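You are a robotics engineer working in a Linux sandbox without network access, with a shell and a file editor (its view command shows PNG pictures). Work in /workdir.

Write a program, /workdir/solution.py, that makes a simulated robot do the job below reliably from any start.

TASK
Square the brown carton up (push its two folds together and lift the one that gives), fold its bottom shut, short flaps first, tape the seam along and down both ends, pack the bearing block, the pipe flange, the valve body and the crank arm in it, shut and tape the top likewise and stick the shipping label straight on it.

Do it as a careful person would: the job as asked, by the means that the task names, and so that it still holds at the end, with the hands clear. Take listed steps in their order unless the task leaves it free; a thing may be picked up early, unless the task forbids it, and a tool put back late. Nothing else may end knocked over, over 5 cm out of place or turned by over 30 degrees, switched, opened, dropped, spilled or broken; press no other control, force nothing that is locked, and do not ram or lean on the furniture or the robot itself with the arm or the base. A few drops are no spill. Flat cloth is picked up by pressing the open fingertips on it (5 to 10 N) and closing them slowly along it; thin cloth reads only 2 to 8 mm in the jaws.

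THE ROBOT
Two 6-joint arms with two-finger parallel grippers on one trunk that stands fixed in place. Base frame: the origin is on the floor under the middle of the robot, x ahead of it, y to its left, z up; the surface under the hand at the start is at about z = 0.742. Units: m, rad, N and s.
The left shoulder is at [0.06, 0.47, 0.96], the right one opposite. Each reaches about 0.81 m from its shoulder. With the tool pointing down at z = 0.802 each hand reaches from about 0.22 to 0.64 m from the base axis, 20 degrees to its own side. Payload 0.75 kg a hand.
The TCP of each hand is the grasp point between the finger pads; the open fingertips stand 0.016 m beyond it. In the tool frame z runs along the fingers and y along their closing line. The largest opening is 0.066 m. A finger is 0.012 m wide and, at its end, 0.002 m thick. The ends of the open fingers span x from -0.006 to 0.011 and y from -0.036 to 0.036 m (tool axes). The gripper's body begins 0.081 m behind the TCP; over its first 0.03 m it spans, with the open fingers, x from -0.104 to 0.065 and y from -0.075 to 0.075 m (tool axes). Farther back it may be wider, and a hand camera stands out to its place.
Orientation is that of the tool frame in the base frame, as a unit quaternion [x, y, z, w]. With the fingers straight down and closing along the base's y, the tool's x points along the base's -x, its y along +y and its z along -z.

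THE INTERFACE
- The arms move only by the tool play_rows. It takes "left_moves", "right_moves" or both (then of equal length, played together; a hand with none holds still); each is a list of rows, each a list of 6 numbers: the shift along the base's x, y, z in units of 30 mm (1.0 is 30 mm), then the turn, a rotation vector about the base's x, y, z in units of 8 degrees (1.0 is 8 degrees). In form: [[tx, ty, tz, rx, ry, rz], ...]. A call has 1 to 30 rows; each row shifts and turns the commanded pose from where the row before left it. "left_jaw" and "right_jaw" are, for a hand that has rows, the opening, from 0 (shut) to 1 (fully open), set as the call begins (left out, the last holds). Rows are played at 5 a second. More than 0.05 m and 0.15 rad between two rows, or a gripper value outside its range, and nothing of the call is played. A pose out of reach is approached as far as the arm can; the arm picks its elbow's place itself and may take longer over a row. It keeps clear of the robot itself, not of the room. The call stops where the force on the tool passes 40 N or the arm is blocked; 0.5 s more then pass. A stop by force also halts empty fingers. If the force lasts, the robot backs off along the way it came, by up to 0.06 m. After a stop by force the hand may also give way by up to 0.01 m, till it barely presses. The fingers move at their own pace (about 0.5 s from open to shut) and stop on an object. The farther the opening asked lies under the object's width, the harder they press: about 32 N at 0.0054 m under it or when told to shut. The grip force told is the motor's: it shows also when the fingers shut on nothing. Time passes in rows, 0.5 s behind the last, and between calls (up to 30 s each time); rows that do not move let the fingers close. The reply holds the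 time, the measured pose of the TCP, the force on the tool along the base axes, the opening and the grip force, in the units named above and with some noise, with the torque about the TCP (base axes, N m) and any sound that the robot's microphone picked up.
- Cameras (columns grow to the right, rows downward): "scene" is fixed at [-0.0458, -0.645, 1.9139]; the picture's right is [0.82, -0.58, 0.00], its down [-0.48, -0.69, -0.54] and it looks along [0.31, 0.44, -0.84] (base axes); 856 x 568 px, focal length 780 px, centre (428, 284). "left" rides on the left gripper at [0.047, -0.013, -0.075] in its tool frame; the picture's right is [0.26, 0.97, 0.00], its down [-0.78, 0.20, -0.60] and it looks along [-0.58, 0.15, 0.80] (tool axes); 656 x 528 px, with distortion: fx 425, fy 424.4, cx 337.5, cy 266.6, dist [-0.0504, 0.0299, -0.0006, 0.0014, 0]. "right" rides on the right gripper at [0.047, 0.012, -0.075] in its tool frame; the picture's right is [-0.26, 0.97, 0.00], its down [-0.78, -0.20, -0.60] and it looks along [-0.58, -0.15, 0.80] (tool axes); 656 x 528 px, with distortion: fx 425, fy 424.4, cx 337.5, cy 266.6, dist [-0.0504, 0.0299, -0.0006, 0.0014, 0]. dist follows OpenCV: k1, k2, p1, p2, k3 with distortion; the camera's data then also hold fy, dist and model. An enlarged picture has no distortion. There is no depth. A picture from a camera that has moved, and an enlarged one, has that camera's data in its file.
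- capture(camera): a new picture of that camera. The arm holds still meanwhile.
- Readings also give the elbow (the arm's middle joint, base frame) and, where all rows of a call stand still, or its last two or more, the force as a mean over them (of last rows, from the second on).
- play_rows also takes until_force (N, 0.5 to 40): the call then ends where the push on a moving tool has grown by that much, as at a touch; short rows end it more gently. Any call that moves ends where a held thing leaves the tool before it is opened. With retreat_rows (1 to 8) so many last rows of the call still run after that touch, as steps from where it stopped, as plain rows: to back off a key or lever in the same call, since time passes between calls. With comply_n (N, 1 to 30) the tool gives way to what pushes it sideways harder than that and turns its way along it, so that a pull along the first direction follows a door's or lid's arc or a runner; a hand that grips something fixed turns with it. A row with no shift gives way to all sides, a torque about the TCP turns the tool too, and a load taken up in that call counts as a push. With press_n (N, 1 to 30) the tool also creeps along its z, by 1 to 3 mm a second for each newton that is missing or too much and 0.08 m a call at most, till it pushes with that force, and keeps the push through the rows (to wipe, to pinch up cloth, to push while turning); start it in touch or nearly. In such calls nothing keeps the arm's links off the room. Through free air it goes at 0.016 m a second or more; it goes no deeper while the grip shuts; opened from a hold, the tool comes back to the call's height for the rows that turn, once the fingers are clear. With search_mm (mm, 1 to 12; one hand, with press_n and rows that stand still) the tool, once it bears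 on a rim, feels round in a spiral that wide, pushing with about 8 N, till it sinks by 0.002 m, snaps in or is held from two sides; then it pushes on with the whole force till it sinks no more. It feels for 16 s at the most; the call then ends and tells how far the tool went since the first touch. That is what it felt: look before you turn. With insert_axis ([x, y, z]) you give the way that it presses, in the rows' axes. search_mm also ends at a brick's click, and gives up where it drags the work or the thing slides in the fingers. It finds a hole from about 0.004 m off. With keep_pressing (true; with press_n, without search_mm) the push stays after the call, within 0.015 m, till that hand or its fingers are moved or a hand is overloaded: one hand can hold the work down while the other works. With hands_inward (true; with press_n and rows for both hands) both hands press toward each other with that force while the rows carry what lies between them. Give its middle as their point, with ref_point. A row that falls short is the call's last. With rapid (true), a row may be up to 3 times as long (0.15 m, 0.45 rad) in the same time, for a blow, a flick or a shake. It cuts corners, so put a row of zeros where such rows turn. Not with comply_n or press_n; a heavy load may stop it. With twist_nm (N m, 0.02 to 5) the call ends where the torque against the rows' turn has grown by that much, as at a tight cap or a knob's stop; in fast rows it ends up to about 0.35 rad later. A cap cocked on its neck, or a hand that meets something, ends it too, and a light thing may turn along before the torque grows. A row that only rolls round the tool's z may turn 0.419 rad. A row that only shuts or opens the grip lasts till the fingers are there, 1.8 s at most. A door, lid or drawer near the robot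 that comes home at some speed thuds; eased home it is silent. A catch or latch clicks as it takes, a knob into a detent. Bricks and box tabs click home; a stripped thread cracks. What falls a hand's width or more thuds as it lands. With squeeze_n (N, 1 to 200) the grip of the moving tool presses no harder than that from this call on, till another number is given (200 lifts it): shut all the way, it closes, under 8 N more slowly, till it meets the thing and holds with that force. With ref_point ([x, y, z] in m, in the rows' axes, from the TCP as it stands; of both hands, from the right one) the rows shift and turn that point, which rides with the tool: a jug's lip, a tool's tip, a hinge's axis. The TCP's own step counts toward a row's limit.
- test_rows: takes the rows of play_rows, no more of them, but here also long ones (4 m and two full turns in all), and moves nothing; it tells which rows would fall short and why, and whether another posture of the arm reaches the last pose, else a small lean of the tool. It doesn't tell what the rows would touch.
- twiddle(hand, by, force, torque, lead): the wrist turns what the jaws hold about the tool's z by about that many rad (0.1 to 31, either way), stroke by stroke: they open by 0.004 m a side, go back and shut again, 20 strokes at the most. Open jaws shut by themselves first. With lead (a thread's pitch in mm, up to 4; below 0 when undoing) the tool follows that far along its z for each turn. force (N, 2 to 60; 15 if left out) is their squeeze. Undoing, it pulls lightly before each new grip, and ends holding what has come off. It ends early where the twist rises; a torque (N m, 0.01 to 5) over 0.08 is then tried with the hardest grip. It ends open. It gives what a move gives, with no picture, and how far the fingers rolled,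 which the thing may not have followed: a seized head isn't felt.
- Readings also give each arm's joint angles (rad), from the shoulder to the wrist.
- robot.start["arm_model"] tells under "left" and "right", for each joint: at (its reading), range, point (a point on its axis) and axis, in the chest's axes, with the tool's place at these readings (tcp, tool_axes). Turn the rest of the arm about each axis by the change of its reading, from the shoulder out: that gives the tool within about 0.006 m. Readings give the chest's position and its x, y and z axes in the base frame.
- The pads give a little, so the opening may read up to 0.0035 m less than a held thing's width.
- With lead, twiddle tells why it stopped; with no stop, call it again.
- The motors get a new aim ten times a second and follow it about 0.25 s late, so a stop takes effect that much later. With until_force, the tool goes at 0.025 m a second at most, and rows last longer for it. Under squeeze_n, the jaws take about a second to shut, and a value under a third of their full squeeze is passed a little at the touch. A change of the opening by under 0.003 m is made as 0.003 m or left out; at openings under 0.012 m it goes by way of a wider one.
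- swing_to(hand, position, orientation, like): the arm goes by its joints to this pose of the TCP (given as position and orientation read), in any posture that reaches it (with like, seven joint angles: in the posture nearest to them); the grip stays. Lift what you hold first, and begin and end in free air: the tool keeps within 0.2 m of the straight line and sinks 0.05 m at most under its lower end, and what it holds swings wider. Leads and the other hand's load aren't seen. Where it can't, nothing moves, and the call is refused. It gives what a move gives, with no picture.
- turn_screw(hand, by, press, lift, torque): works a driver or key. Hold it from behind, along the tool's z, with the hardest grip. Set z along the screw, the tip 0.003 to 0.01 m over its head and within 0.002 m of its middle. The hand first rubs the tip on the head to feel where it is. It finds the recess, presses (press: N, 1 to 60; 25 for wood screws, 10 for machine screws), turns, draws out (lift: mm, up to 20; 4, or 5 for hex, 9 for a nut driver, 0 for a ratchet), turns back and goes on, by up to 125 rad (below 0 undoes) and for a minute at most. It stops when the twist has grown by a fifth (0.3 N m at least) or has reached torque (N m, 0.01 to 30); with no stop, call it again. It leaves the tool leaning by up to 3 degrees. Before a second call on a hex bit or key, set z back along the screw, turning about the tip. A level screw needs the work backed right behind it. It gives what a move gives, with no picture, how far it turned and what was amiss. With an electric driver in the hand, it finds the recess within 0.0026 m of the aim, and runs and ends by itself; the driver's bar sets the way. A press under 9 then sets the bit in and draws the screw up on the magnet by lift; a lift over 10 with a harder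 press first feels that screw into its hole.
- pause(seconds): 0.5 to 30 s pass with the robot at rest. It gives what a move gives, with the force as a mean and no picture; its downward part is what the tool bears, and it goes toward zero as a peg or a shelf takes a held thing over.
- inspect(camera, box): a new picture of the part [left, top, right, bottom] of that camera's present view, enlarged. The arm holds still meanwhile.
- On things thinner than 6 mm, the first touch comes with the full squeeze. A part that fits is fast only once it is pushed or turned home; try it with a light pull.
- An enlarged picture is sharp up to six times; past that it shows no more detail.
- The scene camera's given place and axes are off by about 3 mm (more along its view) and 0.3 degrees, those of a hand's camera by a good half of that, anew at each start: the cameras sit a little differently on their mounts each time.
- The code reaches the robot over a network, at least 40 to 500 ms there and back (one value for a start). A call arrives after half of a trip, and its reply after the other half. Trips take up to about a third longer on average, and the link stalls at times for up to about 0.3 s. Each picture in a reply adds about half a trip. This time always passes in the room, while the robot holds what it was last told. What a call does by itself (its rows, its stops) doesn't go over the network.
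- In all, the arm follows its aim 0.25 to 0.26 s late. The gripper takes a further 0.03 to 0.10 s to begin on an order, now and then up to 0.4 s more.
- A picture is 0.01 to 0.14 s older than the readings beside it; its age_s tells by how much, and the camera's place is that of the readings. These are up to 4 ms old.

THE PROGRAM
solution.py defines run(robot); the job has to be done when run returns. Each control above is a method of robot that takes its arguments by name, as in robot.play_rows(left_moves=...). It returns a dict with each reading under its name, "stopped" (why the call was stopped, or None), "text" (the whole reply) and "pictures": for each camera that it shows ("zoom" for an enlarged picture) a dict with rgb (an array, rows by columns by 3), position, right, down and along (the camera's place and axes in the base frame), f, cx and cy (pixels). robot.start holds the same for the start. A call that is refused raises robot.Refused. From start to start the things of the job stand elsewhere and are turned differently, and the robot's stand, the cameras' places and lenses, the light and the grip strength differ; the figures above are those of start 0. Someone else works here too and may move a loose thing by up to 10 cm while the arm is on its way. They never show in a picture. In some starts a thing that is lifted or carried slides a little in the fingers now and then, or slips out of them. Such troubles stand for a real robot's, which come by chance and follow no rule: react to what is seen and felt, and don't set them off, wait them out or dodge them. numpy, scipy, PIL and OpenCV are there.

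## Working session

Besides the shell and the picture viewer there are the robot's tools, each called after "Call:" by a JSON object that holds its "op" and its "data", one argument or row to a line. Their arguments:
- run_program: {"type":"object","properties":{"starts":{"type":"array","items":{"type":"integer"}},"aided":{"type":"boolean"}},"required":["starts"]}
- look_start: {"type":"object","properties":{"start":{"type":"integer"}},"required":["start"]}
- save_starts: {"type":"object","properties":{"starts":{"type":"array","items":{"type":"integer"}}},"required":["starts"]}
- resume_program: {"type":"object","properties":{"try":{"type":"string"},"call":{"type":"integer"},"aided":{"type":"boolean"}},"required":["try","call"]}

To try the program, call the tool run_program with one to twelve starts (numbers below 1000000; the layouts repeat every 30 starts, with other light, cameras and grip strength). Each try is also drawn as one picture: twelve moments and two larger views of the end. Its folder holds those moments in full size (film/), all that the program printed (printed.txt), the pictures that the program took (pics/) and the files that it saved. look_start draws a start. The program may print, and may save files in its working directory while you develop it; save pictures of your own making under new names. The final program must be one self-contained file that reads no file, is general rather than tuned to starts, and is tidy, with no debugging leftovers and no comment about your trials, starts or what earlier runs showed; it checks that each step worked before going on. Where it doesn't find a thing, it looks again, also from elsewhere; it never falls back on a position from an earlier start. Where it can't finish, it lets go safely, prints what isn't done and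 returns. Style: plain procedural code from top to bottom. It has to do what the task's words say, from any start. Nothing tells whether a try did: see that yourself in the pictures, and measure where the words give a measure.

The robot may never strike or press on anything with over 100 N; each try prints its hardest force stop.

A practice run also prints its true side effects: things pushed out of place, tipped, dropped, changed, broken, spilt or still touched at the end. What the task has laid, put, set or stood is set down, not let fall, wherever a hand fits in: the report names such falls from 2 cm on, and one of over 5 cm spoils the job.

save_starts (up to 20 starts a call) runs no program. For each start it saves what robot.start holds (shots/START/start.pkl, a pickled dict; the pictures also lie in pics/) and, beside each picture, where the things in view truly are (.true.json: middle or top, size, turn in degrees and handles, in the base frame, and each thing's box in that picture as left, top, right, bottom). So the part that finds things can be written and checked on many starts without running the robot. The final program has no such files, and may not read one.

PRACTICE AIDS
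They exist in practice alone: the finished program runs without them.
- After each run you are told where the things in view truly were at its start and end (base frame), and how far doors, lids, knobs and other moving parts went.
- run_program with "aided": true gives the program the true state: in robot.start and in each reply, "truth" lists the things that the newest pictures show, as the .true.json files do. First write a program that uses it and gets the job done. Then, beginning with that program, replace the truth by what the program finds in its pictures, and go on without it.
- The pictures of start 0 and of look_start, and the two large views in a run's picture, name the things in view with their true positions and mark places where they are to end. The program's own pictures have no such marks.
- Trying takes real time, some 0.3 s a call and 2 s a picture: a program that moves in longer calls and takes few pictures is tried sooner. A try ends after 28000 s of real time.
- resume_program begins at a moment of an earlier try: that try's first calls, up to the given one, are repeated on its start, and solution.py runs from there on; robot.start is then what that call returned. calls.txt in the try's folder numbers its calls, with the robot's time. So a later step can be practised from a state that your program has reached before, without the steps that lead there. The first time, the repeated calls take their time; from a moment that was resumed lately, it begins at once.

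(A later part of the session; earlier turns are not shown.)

```bash
cd /workdir; cat src/carton.py src/survey.py
```

```text
from survey import *

# ---------------------------------------------------------------- finding the carton in any stance

FLAP_KEYS = [(wall, end) for end in (-1, 1) for wall in WALLS]
SHUT = np.pi / 2


def carton_state(stance, x, y, yaw, fold=np.pi / 2, flaps=None):
    return {"stance": stance, "place": vec(x, y, yaw), "fold": fold, "flaps": dict(flaps or {})}


def middle_frame(box):
    """Frame in the middle between the walls, with the axes of the carton's own."""
    x, y, yaw = box["place"]
    tip_, z = {"lying": (0.0, BOARD + WIDTH / 2 * np.sin(box["fold"])), "bottom up": (-np.pi / 2, HALF_LONG + FLAP),
               "upright": (-np.pi / 2, HALF_LONG + BOARD / 2)}[box["stance"]]
    return pose((x, y, MAT_Z + z), rz(yaw - np.pi / 2) @ rot(EX * tip_))


def front_frame(box):
    return middle_frame(box) @ pose(-WIDTH / 2 * vec(np.cos(box["fold"]), 0, np.sin(box["fold"])))


def box_solids(box):
    return carton_solids(front_frame(box), box["fold"], box["flaps"])


def surface_points(solids, count=5):
    """Points spread through a set of blocks."""
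    share = np.random.default_rng(0).uniform(0.04, 0.96, (len(solids), count * count, 3))
    return (solids[:, :1] + np.einsum("kni,kij->knj", share, solids[:, [4, 2, 1]] - solids[:, :1])).reshape(-1, 3)


def best_place(views, name, points, centre, shifts, turns):
    """The shift and turn about the centre that put the most of the points on the colour in all views, and that share."""
    best = (-1.0, None, None)
    for turn in turns:
        moved = ((points - centre) @ rz(turn).T + centre)[None] + shifts[:, None]
        total = 0.0
        for view in views:
            known = np.where(view["hidden"] > 0, np.float32(0.6), colour(view, name))
            total = total + sample(cv2.copyMakeBorder(known, 1, 1, 1, 1, cv2.BORDER_CONSTANT, value=0.5), project(view, moved) + 1).mean(1)
        total = total / len(views) - 0.05 * np.linalg.norm(shifts, axis=1) - 0.01 * abs(turn)
        best = max(best, (total.max(), shifts[np.argmax(total)], turn), key=lambda b: b[0])
    return best[1], best[2], best[0]


def shift_grid(span, step):
    line = np.arange(-round(span / step), round(span / step) + 1) * step
    return np.array([(x, y, 0.0) for x in line for y in line])


def fit_carton(S, box, views, loose=(), fold_spread=0.1):
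    """Fit the carton's place, the angle of its walls and of the loose flaps. Returns it and the share of its outline that agrees."""
    def state(x):
        return carton_state(box["stance"], *x[:4], box["flaps"] | dict(zip(loose, x[4:])))

    def attempt(start):
        sigma = np.concatenate([vec(0.03, 0.03, 0.15, fold_spread), np.full(len(loose), 0.3)])
        x, _, counts = fit_outlines(S, lambda x: [("card", box_solids(state(x)))], start, sigma, views, (30, 20, 12, 8, 5, 4), 8)
        return state(x), counts[:, 1].sum() / max(counts[:, 0].sum(), 60)

    start = np.concatenate([box["place"], [box["fold"]], [box["flaps"].get(key, 0.0) for key in loose]])
    found = attempt(start)
    if found[1] < 0.7:
        shift, turn, _ = best_place(views, "card", surface_points(box_solids(box), 3), middle_frame(box)[:3, 3], shift_grid(0.13, 0.013),
                                    np.arange(-40, 41, 8) * DEG)
        start[:3] += (shift[0], shift[1], turn)
        found = max(found, attempt(start), key=lambda f: f[1])
    note("carton fit", found[0]["place"][:2], found[0]["place"][2] / DEG, found[0]["fold"] / DEG, [found[0]["flaps"][k] / DEG for k in loose], found[1])
    return found


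def lookout(hand, target, swing=0.0, distance=0.40):
    """A pose on the hand's own side from which its camera sees the target."""
    bearing = np.arctan2(*(target - shoulder(hand))[1::-1]) + swing
    return viewing_pose(hand, target, distance, leaning(15 * DEG, bearing, bearing + np.pi / 2))


def find_carton(S, box, hands=HANDS, loose=(), fold_spread=0.1):
    """Look at the carton with these hands and the scene camera, from other places too if the first pictures don't settle it."""
    best = (box, 0.0)
    for swing in (0.0, 25 * DEG, -20 * DEG):
        target = middle_frame(best[0] if best[1] > 0.4 else box)[:3, 3]
        travel(S, **{hand: lookout(hand, target, SIDE[hand] * swing) for hand in hands}, floor=1.03)
        rest(S)
        views = [look(S, hand) for hand in hands] + [look_closely(S, target + block((-0.17, -0.2, -0.1), (0.17, 0.2, 0.14)))]
        best = max(best, fit_carton(S, box, views, loose, fold_spread), key=lambda f: f[1])
        show_fit(views, [("card", box_solids(best[0]))])
        if best[1] > 0.6:
            break
    if best[1] < 0.4:
        raise Trouble("the carton can't be made out")
    S["box"] = best[0]
    return best[0]


# ---------------------------------------------------------------- standing the carton on end


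def roof_grip(box, along, rolled):
    """The fingers reach over the upper long flap and pinch the wall behind its crease."""
    return front_frame(box) @ wall_frames(box["fold"])["back"] @ pose((along, -HALF_LONG - 0.001, -BOARD / 2), axes(EY, -EZ if rolled else EZ))


def standing_poses(box, goal, along, rolled):
    """The hand's way from the lying carton's roof to where the carton stands with that end up."""
    first, last = roof_grip(box, along, rolled), roof_grip(goal | {"fold": box["fold"]}, along, rolled)
    pitch, yaw = -np.pi / 2 * middle_frame(box)[:3, 0], goal["place"][2] - box["place"][2]
    poses = [shifted(first, -0.115 * first[:3, 2] + 0.10 * EZ), shifted(first, -0.115 * first[:3, 2]), first, shifted(first, 0.05 * EZ)]
    for s in np.linspace(0, 1, 9)[1:]:
        drop = (2 * HALF_LONG + FLAP) * np.sin(s * np.pi / 2) + (WIDTH + BOARD) * np.cos(s * np.pi / 2)
        p = first[:3, 3] + s * (last[:3, 3] - first[:3, 3])
        poses.append(pose((p[0], p[1], MAT_Z + drop + 0.05), rz(s * s * yaw) @ rot(s * pitch) @ first[:3, :3]))
    return poses + [last, shifted(last, 0.11 * EZ)]


def stand_on_end(S, box, goal):
    """Take the lying carton by its roof and stand it up with its near end on top. Returns whether it stayed in the hand."""
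    ways = [(hand, standing_poses(box, goal | {"place": goal["place"] - (0, 0, back)}, along, rolled))
            for hand in HANDS for back in (0, np.pi) for along in (0, -0.05, 0.05) for rolled in (False, True)]
    hand, poses = max(ways, key=lambda way: min(0.7, ease(*way)[0]))
    note("stand", hand, ease(hand, poses)[0])
    other = HANDS[1 - HANDS.index(hand)]
    travel(S, **{hand: poses, other: parked(other)}, floor=0.96, jaws={hand: 0.05})
    go(S, hand, poses[1])
    settle(S, hand)
    go(S, hand, poses[2], step=0.015)
    settle(S, hand, within=0.003)
    peek(S, "in")
    note("width", set_jaw(S, hand, 0.0, 5))
    go(S, hand, poses[3], step=0.012)
    peek(S, "up")
    go(S, hand, poses[4:8], step=0.02, turn=0.1)
    peek(S, "half")
    go(S, hand, poses[8:-2], step=0.02, turn=0.1)
    note("width", width(S, hand))
    go(S, hand, shifted(poses[-2], 0.012 * EZ), step=0.012)
    settle(S, hand)
    peek(S, "over")
    feel(S, hand, -EZ, 0.024, behind=0.002)
    note("down", lag(S, hand), tool(S, hand)[:3, 3] - poses[-2][:3, 3])
    peek(S, "down")
    set_jaw(S, hand, 0.035)
    go(S, hand, shifted(S["aim"][hand], 0.115 * EZ), step=0.02)
    peek(S, "free")


# ---------------------------------------------------------------- turning the carton over between two hands

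SIDE_GRIP = vec(0, 0.034, 0)


def bearing_of(v):
    return np.arctan2(v[1], v[0])


def flipping_frames(box, goal, sense):
    """Frames on the line between the hands, as the carton goes up, over and down, with the share of the turn."""
    start, end = middle_frame(box) @ pose(SIDE_GRIP), middle_frame(goal) @ pose(-SIDE_GRIP)
    corners = block((-LENGTH / 2, -HALF_LONG - BOARD, 0), (LENGTH / 2 + BOARD, HALF_LONG + FLAP, 0)) - SIDE_GRIP
    frames = []
    for s in np.linspace(0, 1, 15):
        R = rz(s * (goal["place"][2] - box["place"][2])) @ start[:3, :3] @ rz(sense * s * np.pi)
        p = start[:3, 3] + s * (end[:3, 3] - start[:3, 3])
        frames.append((pose((p[0], p[1], MAT_Z + 0.022 - (corners @ R[2]).min()), R), s))
    return [(start, 0.0)] + frames + [(pose(end[:3, 3], frames[-1][0][:3, :3]), 1.0)]


def inward_of(hand, T):
    return -SIDE[hand] * T[:3, 2]


def side_poses(hand, frames, tilt, aside, closing, turning):
    """A hand's fingertips on its long wall all the way: two of them that turn with the carton, or both as one pivot."""
    poses = []
    for T, s in frames:
        inward = inward_of(hand, T)
        if turning:
            across = T[:3, :3] @ vec(np.cos(closing), np.sin(closing), 0)
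            down = T[:3, :3] @ vec(-np.sin(closing), np.cos(closing), 0) * np.sign(np.cos(closing))
            roll = tilt * np.cos(s * np.pi) + aside
            R = axes(np.cos(roll) * inward + np.sin(roll) * down, across)
        else:
            R = leaning(np.pi / 2 - tilt, bearing_of(inward) + aside, bearing_of(inward) + aside + closing)
        poses.append(tip_pose(T[:3, 3] - inward * (WIDTH / 2 + BOARD + 0.005 * abs(R[:, 0] @ inward)), R))
    return poses


def room_over_bench(S, T, opening=0.0):
    """How far the hand keeps from the bench and from the things on it."""
    solids = at(T, hand_solids(opening))
    lowest = solids[2:, :, 2].min()
    return lowest - MAT_Z if lowest > 0.85 else min(lowest - MAT_Z, clearance(solids, S["obstacles"]))


def plan_side(S, hand, frames, turning):
    def room(poses):
        worst = 1.0
        for k in (0, -1, -3, -5, 3):
            body, T, inward = at(poses[k], hand_solids(0.0)[2:].reshape(-1, 3)), frames[k][0], inward_of(hand, frames[k][0])
            off = (T[:3, 3] - body) @ inward - WIDTH / 2 - BOARD
            worst = min(worst, off.min() / 0.02, room_over_bench(S, shifted(poses[k], -0.01 * inward), JAW * turning) / 0.025)
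        return worst

    def square_on(poses):
        return (0.45 - max(abs(T[:3, 0] @ inward_of(hand, F)) for T, (F, _) in zip(poses, frames))) / 0.03

    turns = [(t, a, c) for t, a in ((20, 0), (20, 4), (20, -4), (24, 0)) for c in (0, 180, 20, 200, -20, 160)] if turning else [
        (t, a, c) for a in (0, 20, -20, 35, -35) for t in (35, 45, 25) for c in (0, 180, 30, 210, -30, 150, 60, 240, -60, 120, 90, -90)]
    return best_of((side_poses(hand, frames, *vec(*turn) * DEG, turning) for turn in turns), square_on, lambda poses: ease(hand, poses[::2])[0] / 0.7, room)


def plan_turn_over(S, box, goal):
    plans = []
    for sense in (1, -1):
        frames = flipping_frames(box, goal, sense)
        for turner in HANDS:
            sides = {hand: plan_side(S, hand, frames, hand == turner) for hand in HANDS}
            plans.append((min(side[1] for side in sides.values()), turner, frames, {hand: side[0] for hand, side in sides.items()}))
            note("turn over", sense, turner, [side[1] for side in sides.values()])
    return max(plans, key=lambda plan: plan[0])


def carry_between(S, frames, poses, turner=None, force=6.0):
    """Squeeze the carton between the hands and take it through the frames. Returns whether it stayed between them."""
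    def apart(k, out, up=0.0):
        return [shifted(poses[hand][k], up * EZ - out * inward_of(hand, frames[k][0])) for hand in HANDS]

    def squeeze(k, newton):
        S["push"] = {hand: newton * inward_of(hand, frames[k][0]) for hand in HANDS}

    def held():
        note("span", np.linalg.norm(tip(S, "left") - tip(S, "right")) - WIDTH - 2 * BOARD, lag(S, "left")[:3] * 1000, lag(S, "right")[:3] * 1000)
        return abs(np.linalg.norm(tip(S, "left") - tip(S, "right")) - WIDTH - 2 * BOARD) < 0.016

    travel(S, *apart(0, 0.045, 0.12), floor=0.96, jaws={hand: JAW * (hand == turner) for hand in HANDS})
    move(S, *apart(0, 0.03, 0.01))
    move(S, *apart(0, 0.012), step=0.01)
    settle(S, *HANDS)
    move(S, *apart(0, 0.0), step=0.004)
    squeeze(0, force)
    follow(S, *([T] * 4 for T in apart(0, 0.0)))
    peek(S, "held")
    for k in range(1, len(frames)):
        kept = held()
        if not kept:
            break
        squeeze(k, force)
        move(S, *apart(k, 0.0, -0.004 * (turner is not None and k == len(frames) - 1)), step=0.008, turn=0.08)
    squeeze(k, 0.0)
    move(S, *(shifted(S["aim"][hand], -0.015 * inward_of(hand, frames[k][0]) + 0.008 * EZ) for hand in HANDS), step=0.005)
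    peek(S, "down")
    move(S, *(shifted(S["aim"][hand], 0.13 * EZ - 0.04 * inward_of(hand, frames[k][0])) for hand in HANDS))
    return kept


def turn_over(S, box, goal):
    _, turner, frames, poses = plan_turn_over(S, box, goal)
    return carry_between(S, frames, poses, turner)


def shift_carton(S, box, goal):
    """Slide the standing carton to a better place between the two hands."""
    level = pose((0, -0.03 * (box["stance"] == "upright"), 0))
    first, last = middle_frame(box) @ level, middle_frame(goal) @ level
    frames = [(blend(first, last, s), s) for s in np.linspace(0, 1, 6)]
    sides = {hand: plan_side(S, hand, frames, False) for hand in HANDS}
    note("shift", [side[1] for side in sides.values()])
    return carry_between(S, frames, {hand: side[0] for hand, side in sides.items()})
from motion import *

# ---------------------------------------------------------------- the flat carton and the calibration

FLAT_FOLD = 2 * DEG
MAT_SIZE = vec(0.304, 0.423)
GRID_X, GRID_Y = np.arange(0.10, 0.80, 0.004), np.arange(-0.55, 0.45, 0.004)


def lying(x, y, yaw):
    """The carton on its front wall; at yaw 0 its top flaps point away from the robot."""
    return pose((x, y, MAT_Z + BOARD), rz(yaw - np.pi / 2))


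def best_rectangle(score, size, yaws):
    """Middle, yaw and mean score of the rectangle that covers the most of a ground map."""
    best, cell = (-np.inf,), GRID_X[1] - GRID_X[0]
    reach_ = int(np.hypot(*size) / 2 / cell) + 1
    X, Y = np.mgrid[-reach_:reach_ + 1, -reach_:reach_ + 1] * cell
    for yaw in yaws:
        inside = (np.abs(X * np.cos(yaw) + Y * np.sin(yaw)) < size[0] / 2) & (np.abs(Y * np.cos(yaw) - X * np.sin(yaw)) < size[1] / 2)
        total = cv2.filter2D(score, -1, inside.astype(np.float32) / inside.sum(), borderType=cv2.BORDER_CONSTANT)
        i, j = np.unravel_index(np.argmax(total), total.shape)
        if total[i, j] > best[0]:
            best = (total[i, j], vec(GRID_X[i], GRID_Y[j]), yaw)
    return best[1], best[2], best[0]


def mean_map(views, name, z):
    total, count = np.zeros((len(GRID_X), len(GRID_Y)), np.float32), 0
    for view in views:
        image, seen = ground_map(view, colour(view, name), z, GRID_X, GRID_Y)
        total, count = total + (2 * image - 1) * seen, count + seen
    return (total / np.maximum(count, 1)).astype(np.float32)


def flat_model(x):
    return [("card", carton_solids(lying(*x[:3]), FLAT_FOLD, {}))]


def guess_flat(views):
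    middle, yaw, score = best_rectangle(mean_map(views, "card", 0.75), (0.25, 0.37), np.arange(-60, 61, 3) * DEG)
    return vec(*(middle + WIDTH / 2 * vec(-np.sin(yaw), np.cos(yaw))), yaw), score


def viewing_pose(hand, target, distance, R):
    """The pose with these axes at which the free part of the hand's picture is centred on the target."""
    s = SIDE[hand]
    return pose(target - R @ (unit(vec(-0.42, 0.08 * s, 0.88)) * distance + vec(0.047, -0.012 * s, -0.075)), R)


def survey_poses(hand, target):
    s, poses = SIDE[hand], []
    for tilt, towards, yaw, distance in ((15, 50, -75, 0.40), (35, 20, -100, 0.36), (10, 70, -25, 0.40), (40, 85, -40, 0.33),
                                         (25, 60, 25, 0.38), (20, 45, 70, 0.36)):
        T = viewing_pose(hand, target, distance, leaning(tilt * DEG, -s * towards * DEG, np.pi / 2 + s * yaw * DEG))
        T[0, 3], T[2, 3] = np.clip(T[0, 3], 0.22, 0.5), max(T[2, 3], 0.92)
        while reach(hand, T) > 0.57:
            T = shifted(T, 0.01 * unit((shoulder(hand) - T[:3, 3]) * vec(1, 1, 0)))
        poses.append(T)
    return poses


def survey(S):
    """Find the flat carton and calibrate the cameras and the joints on it and on the mat."""
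    first = [make_view(S, camera, picture, S["reply"]) for camera, picture in S["robot"].start["pictures"].items()]
    move(S, parked("left"), parked("right"), jaws={"left": JAW, "right": JAW})
    S["scene"] = look(S, "scene")
    x, score = guess_flat(first + [S["scene"]])
    note("guess", x, score)
    middle = at(lying(*x), (WIDTH / 2, 0, 0))
    views = [look_closely(S, middle + block((-0.2, -0.27, 0), (0.2, 0.27, 0)))]
    for hand in HANDS:
        for T in survey_poses(hand, middle):
            go(S, hand, T)
            rest(S)
            views.append(look(S, hand))
        go(S, hand, parked(hand))
    S["views"] = views
    return calibrate(S, views, x)


def calibrate(S, views, x):
    spread = S["errors cov"]
    x, _, counts = fit_outlines(S, flat_model, x, (0.02, 0.02, 0.08), views, (50, 40, 30, 20, 12, 8, 5), 8, learn=True)
    note("carton", x, counts.T)
    mat = best_rectangle(mean_map(views, "not bench", MAT_Z), MAT_SIZE, [0.0])
    S["errors cov"] = spread
    x, sd, counts = fit_outlines(S, flat_model, x, (0.02, 0.02, 0.08), views, (8, 5, 4, 4), learn=True)
    note("carton", x, sd, counts.T, mat)
    note("errors", S["errors"][:6], S["errors"][6:12] / DEG, S["errors"][12:15], S["errors"][18:24] / DEG, S["errors"][24:27])
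    S["flat"] = x
    return x
```

```bash
cd /workdir; cat src/flaps.py src/gun.py src/dev.py; cat tools/last.sh; cat solution.py
```

```text
from carton import *

# ---------------------------------------------------------------- folding the upper flaps of the standing carton

LONG_FLAP = {"left": "back", "right": "front"}
CREASE_MOMENT = {"left": 0.20, "right": 0.20, "front": 0.29, "back": 0.29}
SPRING_BACK = 57 * DEG
HOLD_OPENING = 0.040


def crease(box, wall, angle=0.0):
    """Frame on an upper flap's crease: x along it, -y out to the flap's tip, z out of its inner face."""
    return front_frame(box) @ flap_frame(wall_frames(box["fold"]), wall, -1, angle)


def on_flap(box, wall, degrees, out, along=0.0, off=0.0):
    """A point by a flap's outer face."""
    return at(crease(box, wall, degrees * DEG), (along, -out, -BOARD / 2 - off))


def flap_push(box, wall, degrees, out):
    bent = np.clip((degrees * DEG - box["flaps"].get((wall, -1), 0.0)) / SPRING_BACK, 0, 1)
    return crease(box, wall, degrees * DEG)[:3, 2] * CREASE_MOMENT[wall] * bent / out


def bending_step(box, wall, R, face, degrees, out, along=0.0, off=0.0, opening=0.0):
    """The pose at which the fingers just touch a flap's outer (-1) or inner (1) face, and the push that holds it at that angle."""
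    frame = crease(box, wall, degrees * DEG)
    T = tip_pose(at(frame, (along, -out, 0)), R)
    ends = at(inv(frame) @ T, hand_solids(opening)[[0, 2]])
    points = (ends[:, ::2, None] + np.linspace(0, 1, 25)[:, None] * (ends[:, 1::2] - ends[:, ::2])[:, :, None]).reshape(-1, 3)
    depth = (BOARD / 2 - face * points[points[:, 1] > -FLAP, 2]).max()
    bent = np.clip(-face * (degrees * DEG - box["flaps"].get((wall, -1), 0.0)) / SPRING_BACK, 0, 1)
    return shifted(T, face * (depth + off) * frame[:3, 2]), -face * frame[:3, 2] * CREASE_MOMENT[wall] * bent / out


def with_flaps(box, angle, *walls):
    return box | {"flaps": box["flaps"] | {(wall, -1): angle for wall in walls}}


def solids_without(box, *walls):
    keep = [3 * k + n for k, wall in enumerate(WALLS) for n in range(3) if n != 1 or wall not in walls]
    return box_solids(box)[keep]


def finger_turns(tilts, towards):
    """Tool axes to choose from, those that lean the given way first."""
    first = bearing_of(towards)
    return [leaning(tilt * DEG, first + aside * DEG, first + closing * DEG)
            for aside in (0, 30, -30, 60, -60, 90, -90, 120, -120, 150, -150, 180) for tilt in tilts for closing in range(0, 360, 30)]


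def room_for(T, others, opening=0.0):
    return clearance(at(T, hand_solids(opening)), others)


def short_flap_steps(box, wall, R, along):
    """Poses and pushes: over the flap, down behind it, round to level and on into the carton."""
    marks = ((0, 0.115, 0, 0.028), (0, 0.060, 0, 0.024), (0, 0.060, 0, 0.006), (15, 0.060, 0, 0.004), (30, 0.060, 0, 0.003), (45, 0.058, 0.2, 0.002),
             (60, 0.055, 0.6, 0.002), (75, 0.048, 0.9, 0.001), (90, 0.036, 1, 0), (108, 0.030, 1, 0), (124, 0.032, 1, 0), (138, 0.036, 1, 0.001))
    return [(tip_pose(on_flap(box, wall, a, out, share * along, off), R), flap_push(box, wall, a, out)) for a, out, share, off in marks]


def plan_short_flaps(box):
    plans, worst, others = {}, 1.0, solids_without(box, "left", "right")
    for hand in ("right", "left"):
        options = [short_flap_steps(box, hand, R, along) for R in finger_turns((12, 24), crease(box, hand)[:3, 2])
                   if ease(hand, [tip_pose(on_flap(box, hand, 0, 0.06, 0, 0.02), R)])[0] > 0.1 and abs(R[:, 1] @ crease(box, hand)[:3, 2]) > 0.8
                   for along in (0.0, 0.02, -0.02, 0.04, -0.04)]
        plans[hand], score = best_of(options, lambda steps: ease(hand, [T for T, _ in steps[::3] + steps[-1:]])[0] / 0.6,
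                                     lambda steps: room_for(steps[-1][0], others) / 0.008, lambda steps: room_for(steps[6][0], others) / 0.008,
                                     lambda steps: 0.5 + room_for(steps[1][0], box_solids(box)) / 0.008)
        if plans[hand] is None:
            return plans, -1.0
        note("short", hand, score, plans[hand][0][0][:3, 2], plans[hand][0][0][:3, 1], at(inv(crease(box, hand)), at(plans[hand][-1][0], TIP)))
        others, worst = np.concatenate([others, at(plans[hand][-1][0], hand_solids(0.0))]), min(worst, score)
    return plans, worst


def come_to_flaps(S, plans, jaws):
    travel(S, *([T for T, _ in plans[hand]] for hand in HANDS), floor=plans["right"][0][0][2, 3], jaws=jaws)
    move(S, *(plans[hand][1][0] for hand in HANDS), step=0.02)
    settle(S, *HANDS)
    peek(S, "start")


def fold_short_flaps(S, box):
    """Both hands fold a short flap each, and bend it far in, since it springs back."""
    plans, _ = plan_short_flaps(box)
    come_to_flaps(S, plans, {"left": 0.0, "right": 0.0})
    bear_along(S, {hand: plans[hand][2:6] for hand in HANDS})
    peek(S, "45")
    bear_along(S, {hand: plans[hand][6:9] for hand in HANDS})
    peek(S, "90")
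    bear_along(S, {hand: plans[hand][9:] + plans[hand][-1:] for hand in HANDS})
    peek(S, "bent")
    rest(S, 12)
    S["push"] = {hand: np.zeros(3) for hand in HANDS}
    move(S, *([plans[hand][8][0], shifted(plans[hand][7][0], 0.09 * EZ)] for hand in HANDS), step=0.015)
    peek(S, "free")


def long_flap_steps(box, wall, R, marks, ahead=0.0):
    """Poses and pushes for marks of angle, distance from the crease, place along it and gap."""
    shift, sense = crease(box, wall)[:3, 2] * ahead, 1 if wall == "front" else -1
    return [(tip_pose(on_flap(box, wall, a, out, sense * along, off) + shift, R), flap_push(box, wall, a, out)) for a, out, along, off in marks]


def plan_long_flaps(box):
    """The left jaws straddle their flap, so that they end with a finger on each; the right flap goes down ahead of them."""
    length, across = crease(box, "front")[:3, 0], crease(box, "back")[:3, 2]
    marks = [(0, 0.115, -0.062, 0.018), (0, 0.060, -0.062, 0.018)] + [
        (a, 0.060 - a / 45000, -0.062, 0.002 + a / 45000) for a in (0, 14, 28, 40, 40, 40, 42, 58, 74, 90)]
    options = [long_flap_steps(box, "back", axes(np.sin(tilt * DEG) * length - np.cos(tilt * DEG) * EZ, s * across), marks, HOLD_OPENING / 2)
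               for tilt in (45, 37, 53, 30) for s in (1, -1)]
    left, a = best_of(options, lambda steps: ease("left", [T for T, _ in steps[::2]])[0] / 0.6)
    marks = [(0, 0.115, -0.058, 0.028), (0, 0.060, -0.058, 0.024), (0, 0.060, -0.058, 0.006), (14, 0.060, -0.058, 0.004), (28, 0.060, -0.058, 0.003),
             (40, 0.058, -0.055, 0.003), (57, 0.054, -0.042, 0.002), (74, 0.050, -0.028, 0.001)] + [(90, 0.045, -0.018, 0.0)] * 4
    options = [long_flap_steps(box, "front", R, marks) for R in finger_turns((36, 48), -across)[:120]]
    right, b = best_of(options, lambda steps: ease("right", [T for T, _ in steps[::4]])[0] / 0.6,
                       *(lambda steps, k=k: room_for(steps[k][0], at(left[k][0], hand_solids(HOLD_OPENING))) / 0.025 for k in (11, 5)),
                       lambda steps: room_for(steps[1][0], box_solids(box)) / 0.012)
    note("long", a, b, left[0][0][:3, 2], right[0][0][:3, 2], right[0][0][:3, 1])
    return {"left": left, "right": right}, min(a, b)


def fold_long_flaps(S, box):
    """Both hands fold a long flap each; the left one stays, holding both."""
    plans, _ = plan_long_flaps(box)
    come_to_flaps(S, plans, {"left": HOLD_OPENING, "right": 0.0})
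    bear_along(S, {hand: plans[hand][2:] for hand in HANDS}, most=4.0)
    peek(S, "90")
    S["push"] = {"left": -13 * EZ, "right": np.zeros(3)}
    move(S, [S["aim"]["left"]] * 3, S["aim"]["right"])
    go(S, "right", shifted(S["aim"]["right"], 0.06 * EZ - 0.04 * S["aim"]["right"][:3, 2]), step=0.015)
    peek(S, "held")


def splaying_steps(box, wall, R):
    first = box["flaps"].get((wall, -1), 0.0) / DEG
    marks = [(first, 0.052, 0.010)] + [(a, 0.054, 0.0) for a in np.linspace(first, -80, 7)]
    steps = [bending_step(box, wall, R, 1, a, out, off=off) for a, out, off in marks]
    return [(shifted(steps[0][0], 0.055 * EZ), np.zeros(3))] + steps


def plan_splay(box):
    plans, worst, others = {}, 1.0, solids_without(box, "front", "back")
    for hand in HANDS:
        wall = LONG_FLAP[hand]
        options = (splaying_steps(box, wall, R) for R in finger_turns((20, 30), crease(box, wall)[:3, 2])[:72])
        middle = np.array([at(middle_frame(box), block((-0.3, -0.5, -0.01), (0.3, 0.1, 0.01)))])
        plans[hand], score = best_of(options, lambda steps: ease(hand, [T for T, _ in steps[::2]])[0] / 0.6,
                                     lambda steps: room_for(steps[1][0], np.concatenate([others, middle])) / 0.01)
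        note("splay", hand, score, plans[hand][0][0][:3, 2], plans[hand][0][0][:3, 1])
        worst = min(worst, score)
    return plans, worst


def splay_long_flaps(S, box):
    """Bend the long flaps outward, to make room for the hand."""
    plans, _ = plan_splay(box)
    come_to_flaps(S, plans, {"left": 0.0, "right": 0.0})
    bear_along(S, {hand: plans[hand][2:] + plans[hand][-1:] for hand in HANDS}, most=3.0)
    peek(S, "splayed")
    S["push"] = {hand: np.zeros(3) for hand in HANDS}
    move(S, *([plans[hand][6][0], plans[hand][4][0], shifted(plans[hand][2][0], 0.06 * EZ)] for hand in HANDS), step=0.015)
    peek(S, "free")
from flaps import *

# ---------------------------------------------------------------- the tape gun

# The gun's frame lies in the middle of its outline as it lies on the bench: x from the handle to the roller, z out of the hub.
GUN_Z = 0.769
ROLLER, ROLLER_RADIUS = vec(0.1415, -0.050, 0.0), 0.012
GRIP = vec(-0.050, -0.018, -0.002)


def gun_grip(tilt):
    """The tool in the gun's frame, once the gun has swung down in the jaws by this much."""
    return pose(GRIP, ry(-tilt) @ axes(-EZ, -EY))


def gun_pose(roller, way, lean):
    """The gun with its roller at a point and rolling a way; its handle trails by the lean."""
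    R = np.column_stack([-EZ, -way, np.cross(EZ, way)]) @ rz(-lean)
    return pose(roller - R @ ROLLER, R)


def gun_pickup(G):
    """The grip on the lying gun, askew as little as the wrist allows."""
    options = [G @ turned(turned(gun_grip(tilt * DEG), EX * roll * DEG, GRIP), -EZ * yaw * DEG, GRIP)
               for roll, yaw in sorted(((r, y) for r in range(-12, 13, 2) for y in range(0, 13, 2)), key=lambda a: abs(a[0]) + 1.2 * a[1]) for tilt in (0, 8, -8)]
    return best_of(options, lambda T: ease("right", [T])[0] / 0.3)


GUN_WEIGHT, GUN_MIDDLE = 3.0, vec(0.025, -0.005, -0.003)
END = LENGTH / 2 + BOARD


def heard(S, sound):
    return any(sound in line for line in S["reply"]["text"].split("\n") if line.startswith("heard"))


def roller_at(S, run):
    """Where the roller is by the joints: along the seam, beside it and over the top."""
    return at(inv(run["frame"]), at(tool(S, "right"), S["point"]["right"]))


def roll_to(S, run, place, lean, push):
    """Aim the roller at a place with a push, both in the seam's frame; a side push keeps it on the seam. Returns how far it stays behind."""
    frame = run["frame"]
    S["push"]["right"] = frame[:3, :3] @ (push + run["aside"] * EY)
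    if go(S, "right", gun_pose(at(frame, place), frame[:3, 0], lean * DEG) @ run["grip"], step=0.007, turn=0.05):
        raise Trouble("the tape gun is blocked")
    behind = place - roller_at(S, run)
    run["aside"] = np.clip(run["aside"] + 0.15 * 1000 * behind[1], -3.0, 3.0)
    note("roll", place * 1000, lean, push, "lag", behind * 1000, run["aside"], [l for l in S["reply"]["text"].split("\n") if l.startswith("heard")], width(S, "right"))
    return behind


def roll_on(S, run, normal, press, until, leans):
    """Roll on over a face till the given place, bearing on it with a set force and pulling as hard as the tape needs."""
    ahead = np.cross(normal, EY)
    place = roller_at(S, run) * vec(1, 0, 1)
    count = max(1, int(np.ceil((until - place @ ahead) / 0.013)))
    step = (until - place @ ahead) / count * ahead
    for lean in np.linspace(*leans, count + 1)[1:]:
        behind = roll_to(S, run, place + step, lean, press * normal + run["drag"] * ahead)
        place = place + step - 0.6 * np.clip(behind @ normal, -0.008, 0.008) * normal
        run["drag"] = np.clip(run["drag"] + (0.09 if ahead[0] else 0.18) * 1000 * behind @ ahead, 0.0, 6.0)


def round_corner(S, run, normal, press, lean, past, limit):
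    """Creep on along a face till the push takes the roller round the edge."""
    ahead = np.cross(normal, EY)
    start = roller_at(S, run) * vec(1, 0, 1)
    for distance in np.arange(0.004, limit, 0.004):
        if -roll_to(S, run, start + distance * ahead, lean, press * normal + run["drag"] * ahead) @ normal > past:
            return
    raise Trouble("the tape gun doesn't come round the carton's edge")


def laying_poses(G, grip):
    """The hand's way to lay the hanging gun down at G: the head first, then the handle, which swings in the jaws."""
    droop = np.arctan2(grip[0, 2], -grip[2, 2])
    head, poses = vec(0.150, -0.045, -0.029), []
    for s in np.linspace(1, 0, 7):
        gun = G @ turned(np.eye(4), EY * s * (droop - 18 * DEG), head)
        poses.append(pose(at(gun, grip[:3, 3]), gun[:3, :3] @ gun_grip(s * droop)[:3, :3]))
    return [shifted(poses[0], 0.09 * EZ)] + poses
import pickle,sys,os,json
import motion
from motion import *
LOG=[None]
def fmt(x):
    if isinstance(x,np.ndarray): return np.round(x,4).tolist() if x.dtype.kind=='f' else x.tolist()
    if isinstance(x,(float,np.floating)): return round(float(x),4)
    if isinstance(x,(tuple,list)): return [fmt(y) for y in x]
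    if isinstance(x,dict): return {k:fmt(y) for k,y in x.items()}
    return x
def L(*a):
    if LOG[0] is None: LOG[0]=open('log.txt','w')
    print(*[fmt(x) for x in a],file=LOG[0],flush=True)
def hook():
    for m in list(sys.modules.values()):
        if getattr(m,'__file__','') and str(m.__file__).startswith('/workdir/src') and hasattr(m,'note'): m.note=L; m.peek=snap; m.show_fit=show_fit_
def save(S,tag):
    n=S['robot']._n-1+S.get('call0',0)
    d={k:v for k,v in S.items() if k not in('robot','views')}
    d['call0']=n
    d['scene']={k:v for k,v in d['scene'].items() if k in('rgb','T','f','c','camera','read')}
    pickle.dump(d,open(f'state_{tag}.pkl','wb')); L('== saved',tag,'call',n,'t',S['reply']['t'])
def load(robot,run,tag):
    S=pickle.load(open(f'/workdir/runs/{run}/state_{tag}.pkl','rb')); S['robot']=robot
    if 'joints' not in S:
        S['joints']={h:read_joints(S['reply'],h)+offsets(S,h) for h in HANDS};S['heading']={h:np.zeros(6) for h in HANDS}
    for k in('push','pushing'): S.setdefault(k,{h:np.zeros(3) for h in HANDS})
    S.setdefault('point',{h:TIP for h in HANDS});S.setdefault('load',{h:(TIP,0.0) for h in HANDS})
    return S
def truth(r):
    return {t['name'].replace('brown carton ',''):t for t in r.get('truth',[])}
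def show(S,tag='',hands=HANDS):
    r=S['reply']
    for h in hands: L(tag,h,'t',r['t'],'tip',tip(S,h),'lag',(lag(S,h)[:3]*1000).round(1),(lag(S,h)[3:]/DEG).round(1),'F',r[h+'_contact_force'],'w',width(S,h))
def angles(S,tag='',r=None):
    t=truth(r or S['reply'])
    c=t.get('brown carton',{})
    L(tag,'carton',c.get('centre'),c.get('yaw'),c.get('tilt'),' '.join(sorted(''.join(w[0] if w!='back' else 'k' for w in k.split())+'=%g'%v['now'] for k,v in t.items() if 'now' in v and (abs(v['now'])>0.9))))
def snap(S,tag,c=(0.42,0,0.8),r=0.22,cams=()):
    uv=project(S['scene'],np.array(c)+block((-r*0.7,-r,-0.06),(r*0.7,r,r*0.5)))
    h,w=S['scene']['rgb'].shape[:2]
    k=min(1,max(np.ptp(uv[:,0])/w,np.ptp(uv[:,1])/h,1/6));size=k*vec(w,h)
    co=np.clip((uv.min(0)+uv.max(0)-size)/2,0,vec(w,h)-size)
    rr=S['robot'].inspect(camera='scene',box=[int(v) for v in (*co,*(co+size))])
    S['snapn']=S.get('snapn',0)+1
    cv2.imwrite(f"s_{S['snapn']:03d}_{tag}.png",rr['pictures']['zoom']['rgb'][...,::-1])
    for cam in cams:
        cv2.imwrite(f"s_{S['snapn']:03d}_{tag}_{cam}.png",S['robot'].capture(camera=cam)['pictures'][cam]['rgb'][...,::-1])
    if 'truth' in rr: angles(S,tag,rr)
    return rr
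def fold(S,tag='',cams=()):
    t=truth(snap(S,tag,cams=cams))
    return t['left wall']['now'] if 'left wall' in t else t['right wall']['now'] if 'right wall' in t else 180-t['back wall']['now']
def draw(v,groups):
    im=v['rgb'].copy()
    im[v['hidden']>0]=im[v['hidden']>0]//2+np.array([0,0,60],'u1')
    for name,sol in groups:
        s=outline_samples(v,v['T'],sol,3)
        if len(s):
            for p in project(v,edge_points(sol.reshape(-1,3),s)): cv2.circle(im,(int(round(p[0])),int(round(p[1]))),1,(255,0,255),-1)
    return im
NF=[0]
def show_fit_(views,groups):
    NF[0]+=1
    cv2.imwrite(f'f_{NF[0]:03d}.png',np.hstack([cv2.resize(draw(v,groups),(int(v['rgb'].shape[1]*400/v['rgb'].shape[0]),400),interpolation=cv2.INTER_AREA) for v in views])[...,::-1])
def true_things(start):
    d=pickle.load(open('/workdir/tools/layouts.pkl','rb'))[start%30]
    return {n:t for n,t in d.items() if 'carton' not in n}
def true_obstacles(start):
    out=[]
    for n,t in true_things(start).items():
        s=np.array(t['size'])/2;lo,hi=t['foot_top_z']
        if abs(t['tilt']-90)<30: s=s[[0,2,1]]
        out.append(at(pose((*t['centre'][:2],0),rz(t['yaw']*DEG)),block((-s[0],-s[1],lo),(s[0],s[1],hi))))
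    return np.array(out)
#!/bin/bash
# usage: last.sh [run] [glob] [cols] [scale] : log + montage of newest run
d=${1:-$(ls -d /workdir/runs/* | tail -1)}; [ -d "$d" ] || d=/workdir/runs/$1; echo $d
cut -c1-${W:-330} $d/log.txt | tail -${N:-60}
cd $d; f=$(ls ${2:-s_*.png} 2>/dev/null); [ -n "$f" ] && python3 /workdir/tools/mont.py /tmp/m.png ${3:-3} ${4:-0.6} $f
exit 0
import sys
sys.path[:0]=['/workdir/src','/workdir/tools']
from gun import *
from dev import *
hook()
def run(robot):
    S=load(robot,'061_start8','over');S['obstacles']=true_obstacles(8)
    S['box']['flaps']={(w,1):SHUT for w in WALLS}
    LF=[('front',-1),('back',-1)]
    box=find_carton(S,S['box'],loose=LF)
    goal=box|{'place':vec(.39,-.02,65*DEG)}
    shift_carton(S,box,goal)
    box=find_carton(S,goal,loose=LF)
    save(S,'placed')
    splay_long_flaps(S,box)
    box=find_carton(S,with_flaps(box,-25*DEG,'front','back'),loose=LF)
    save(S,'splayed')
    snap(S,'end')
```

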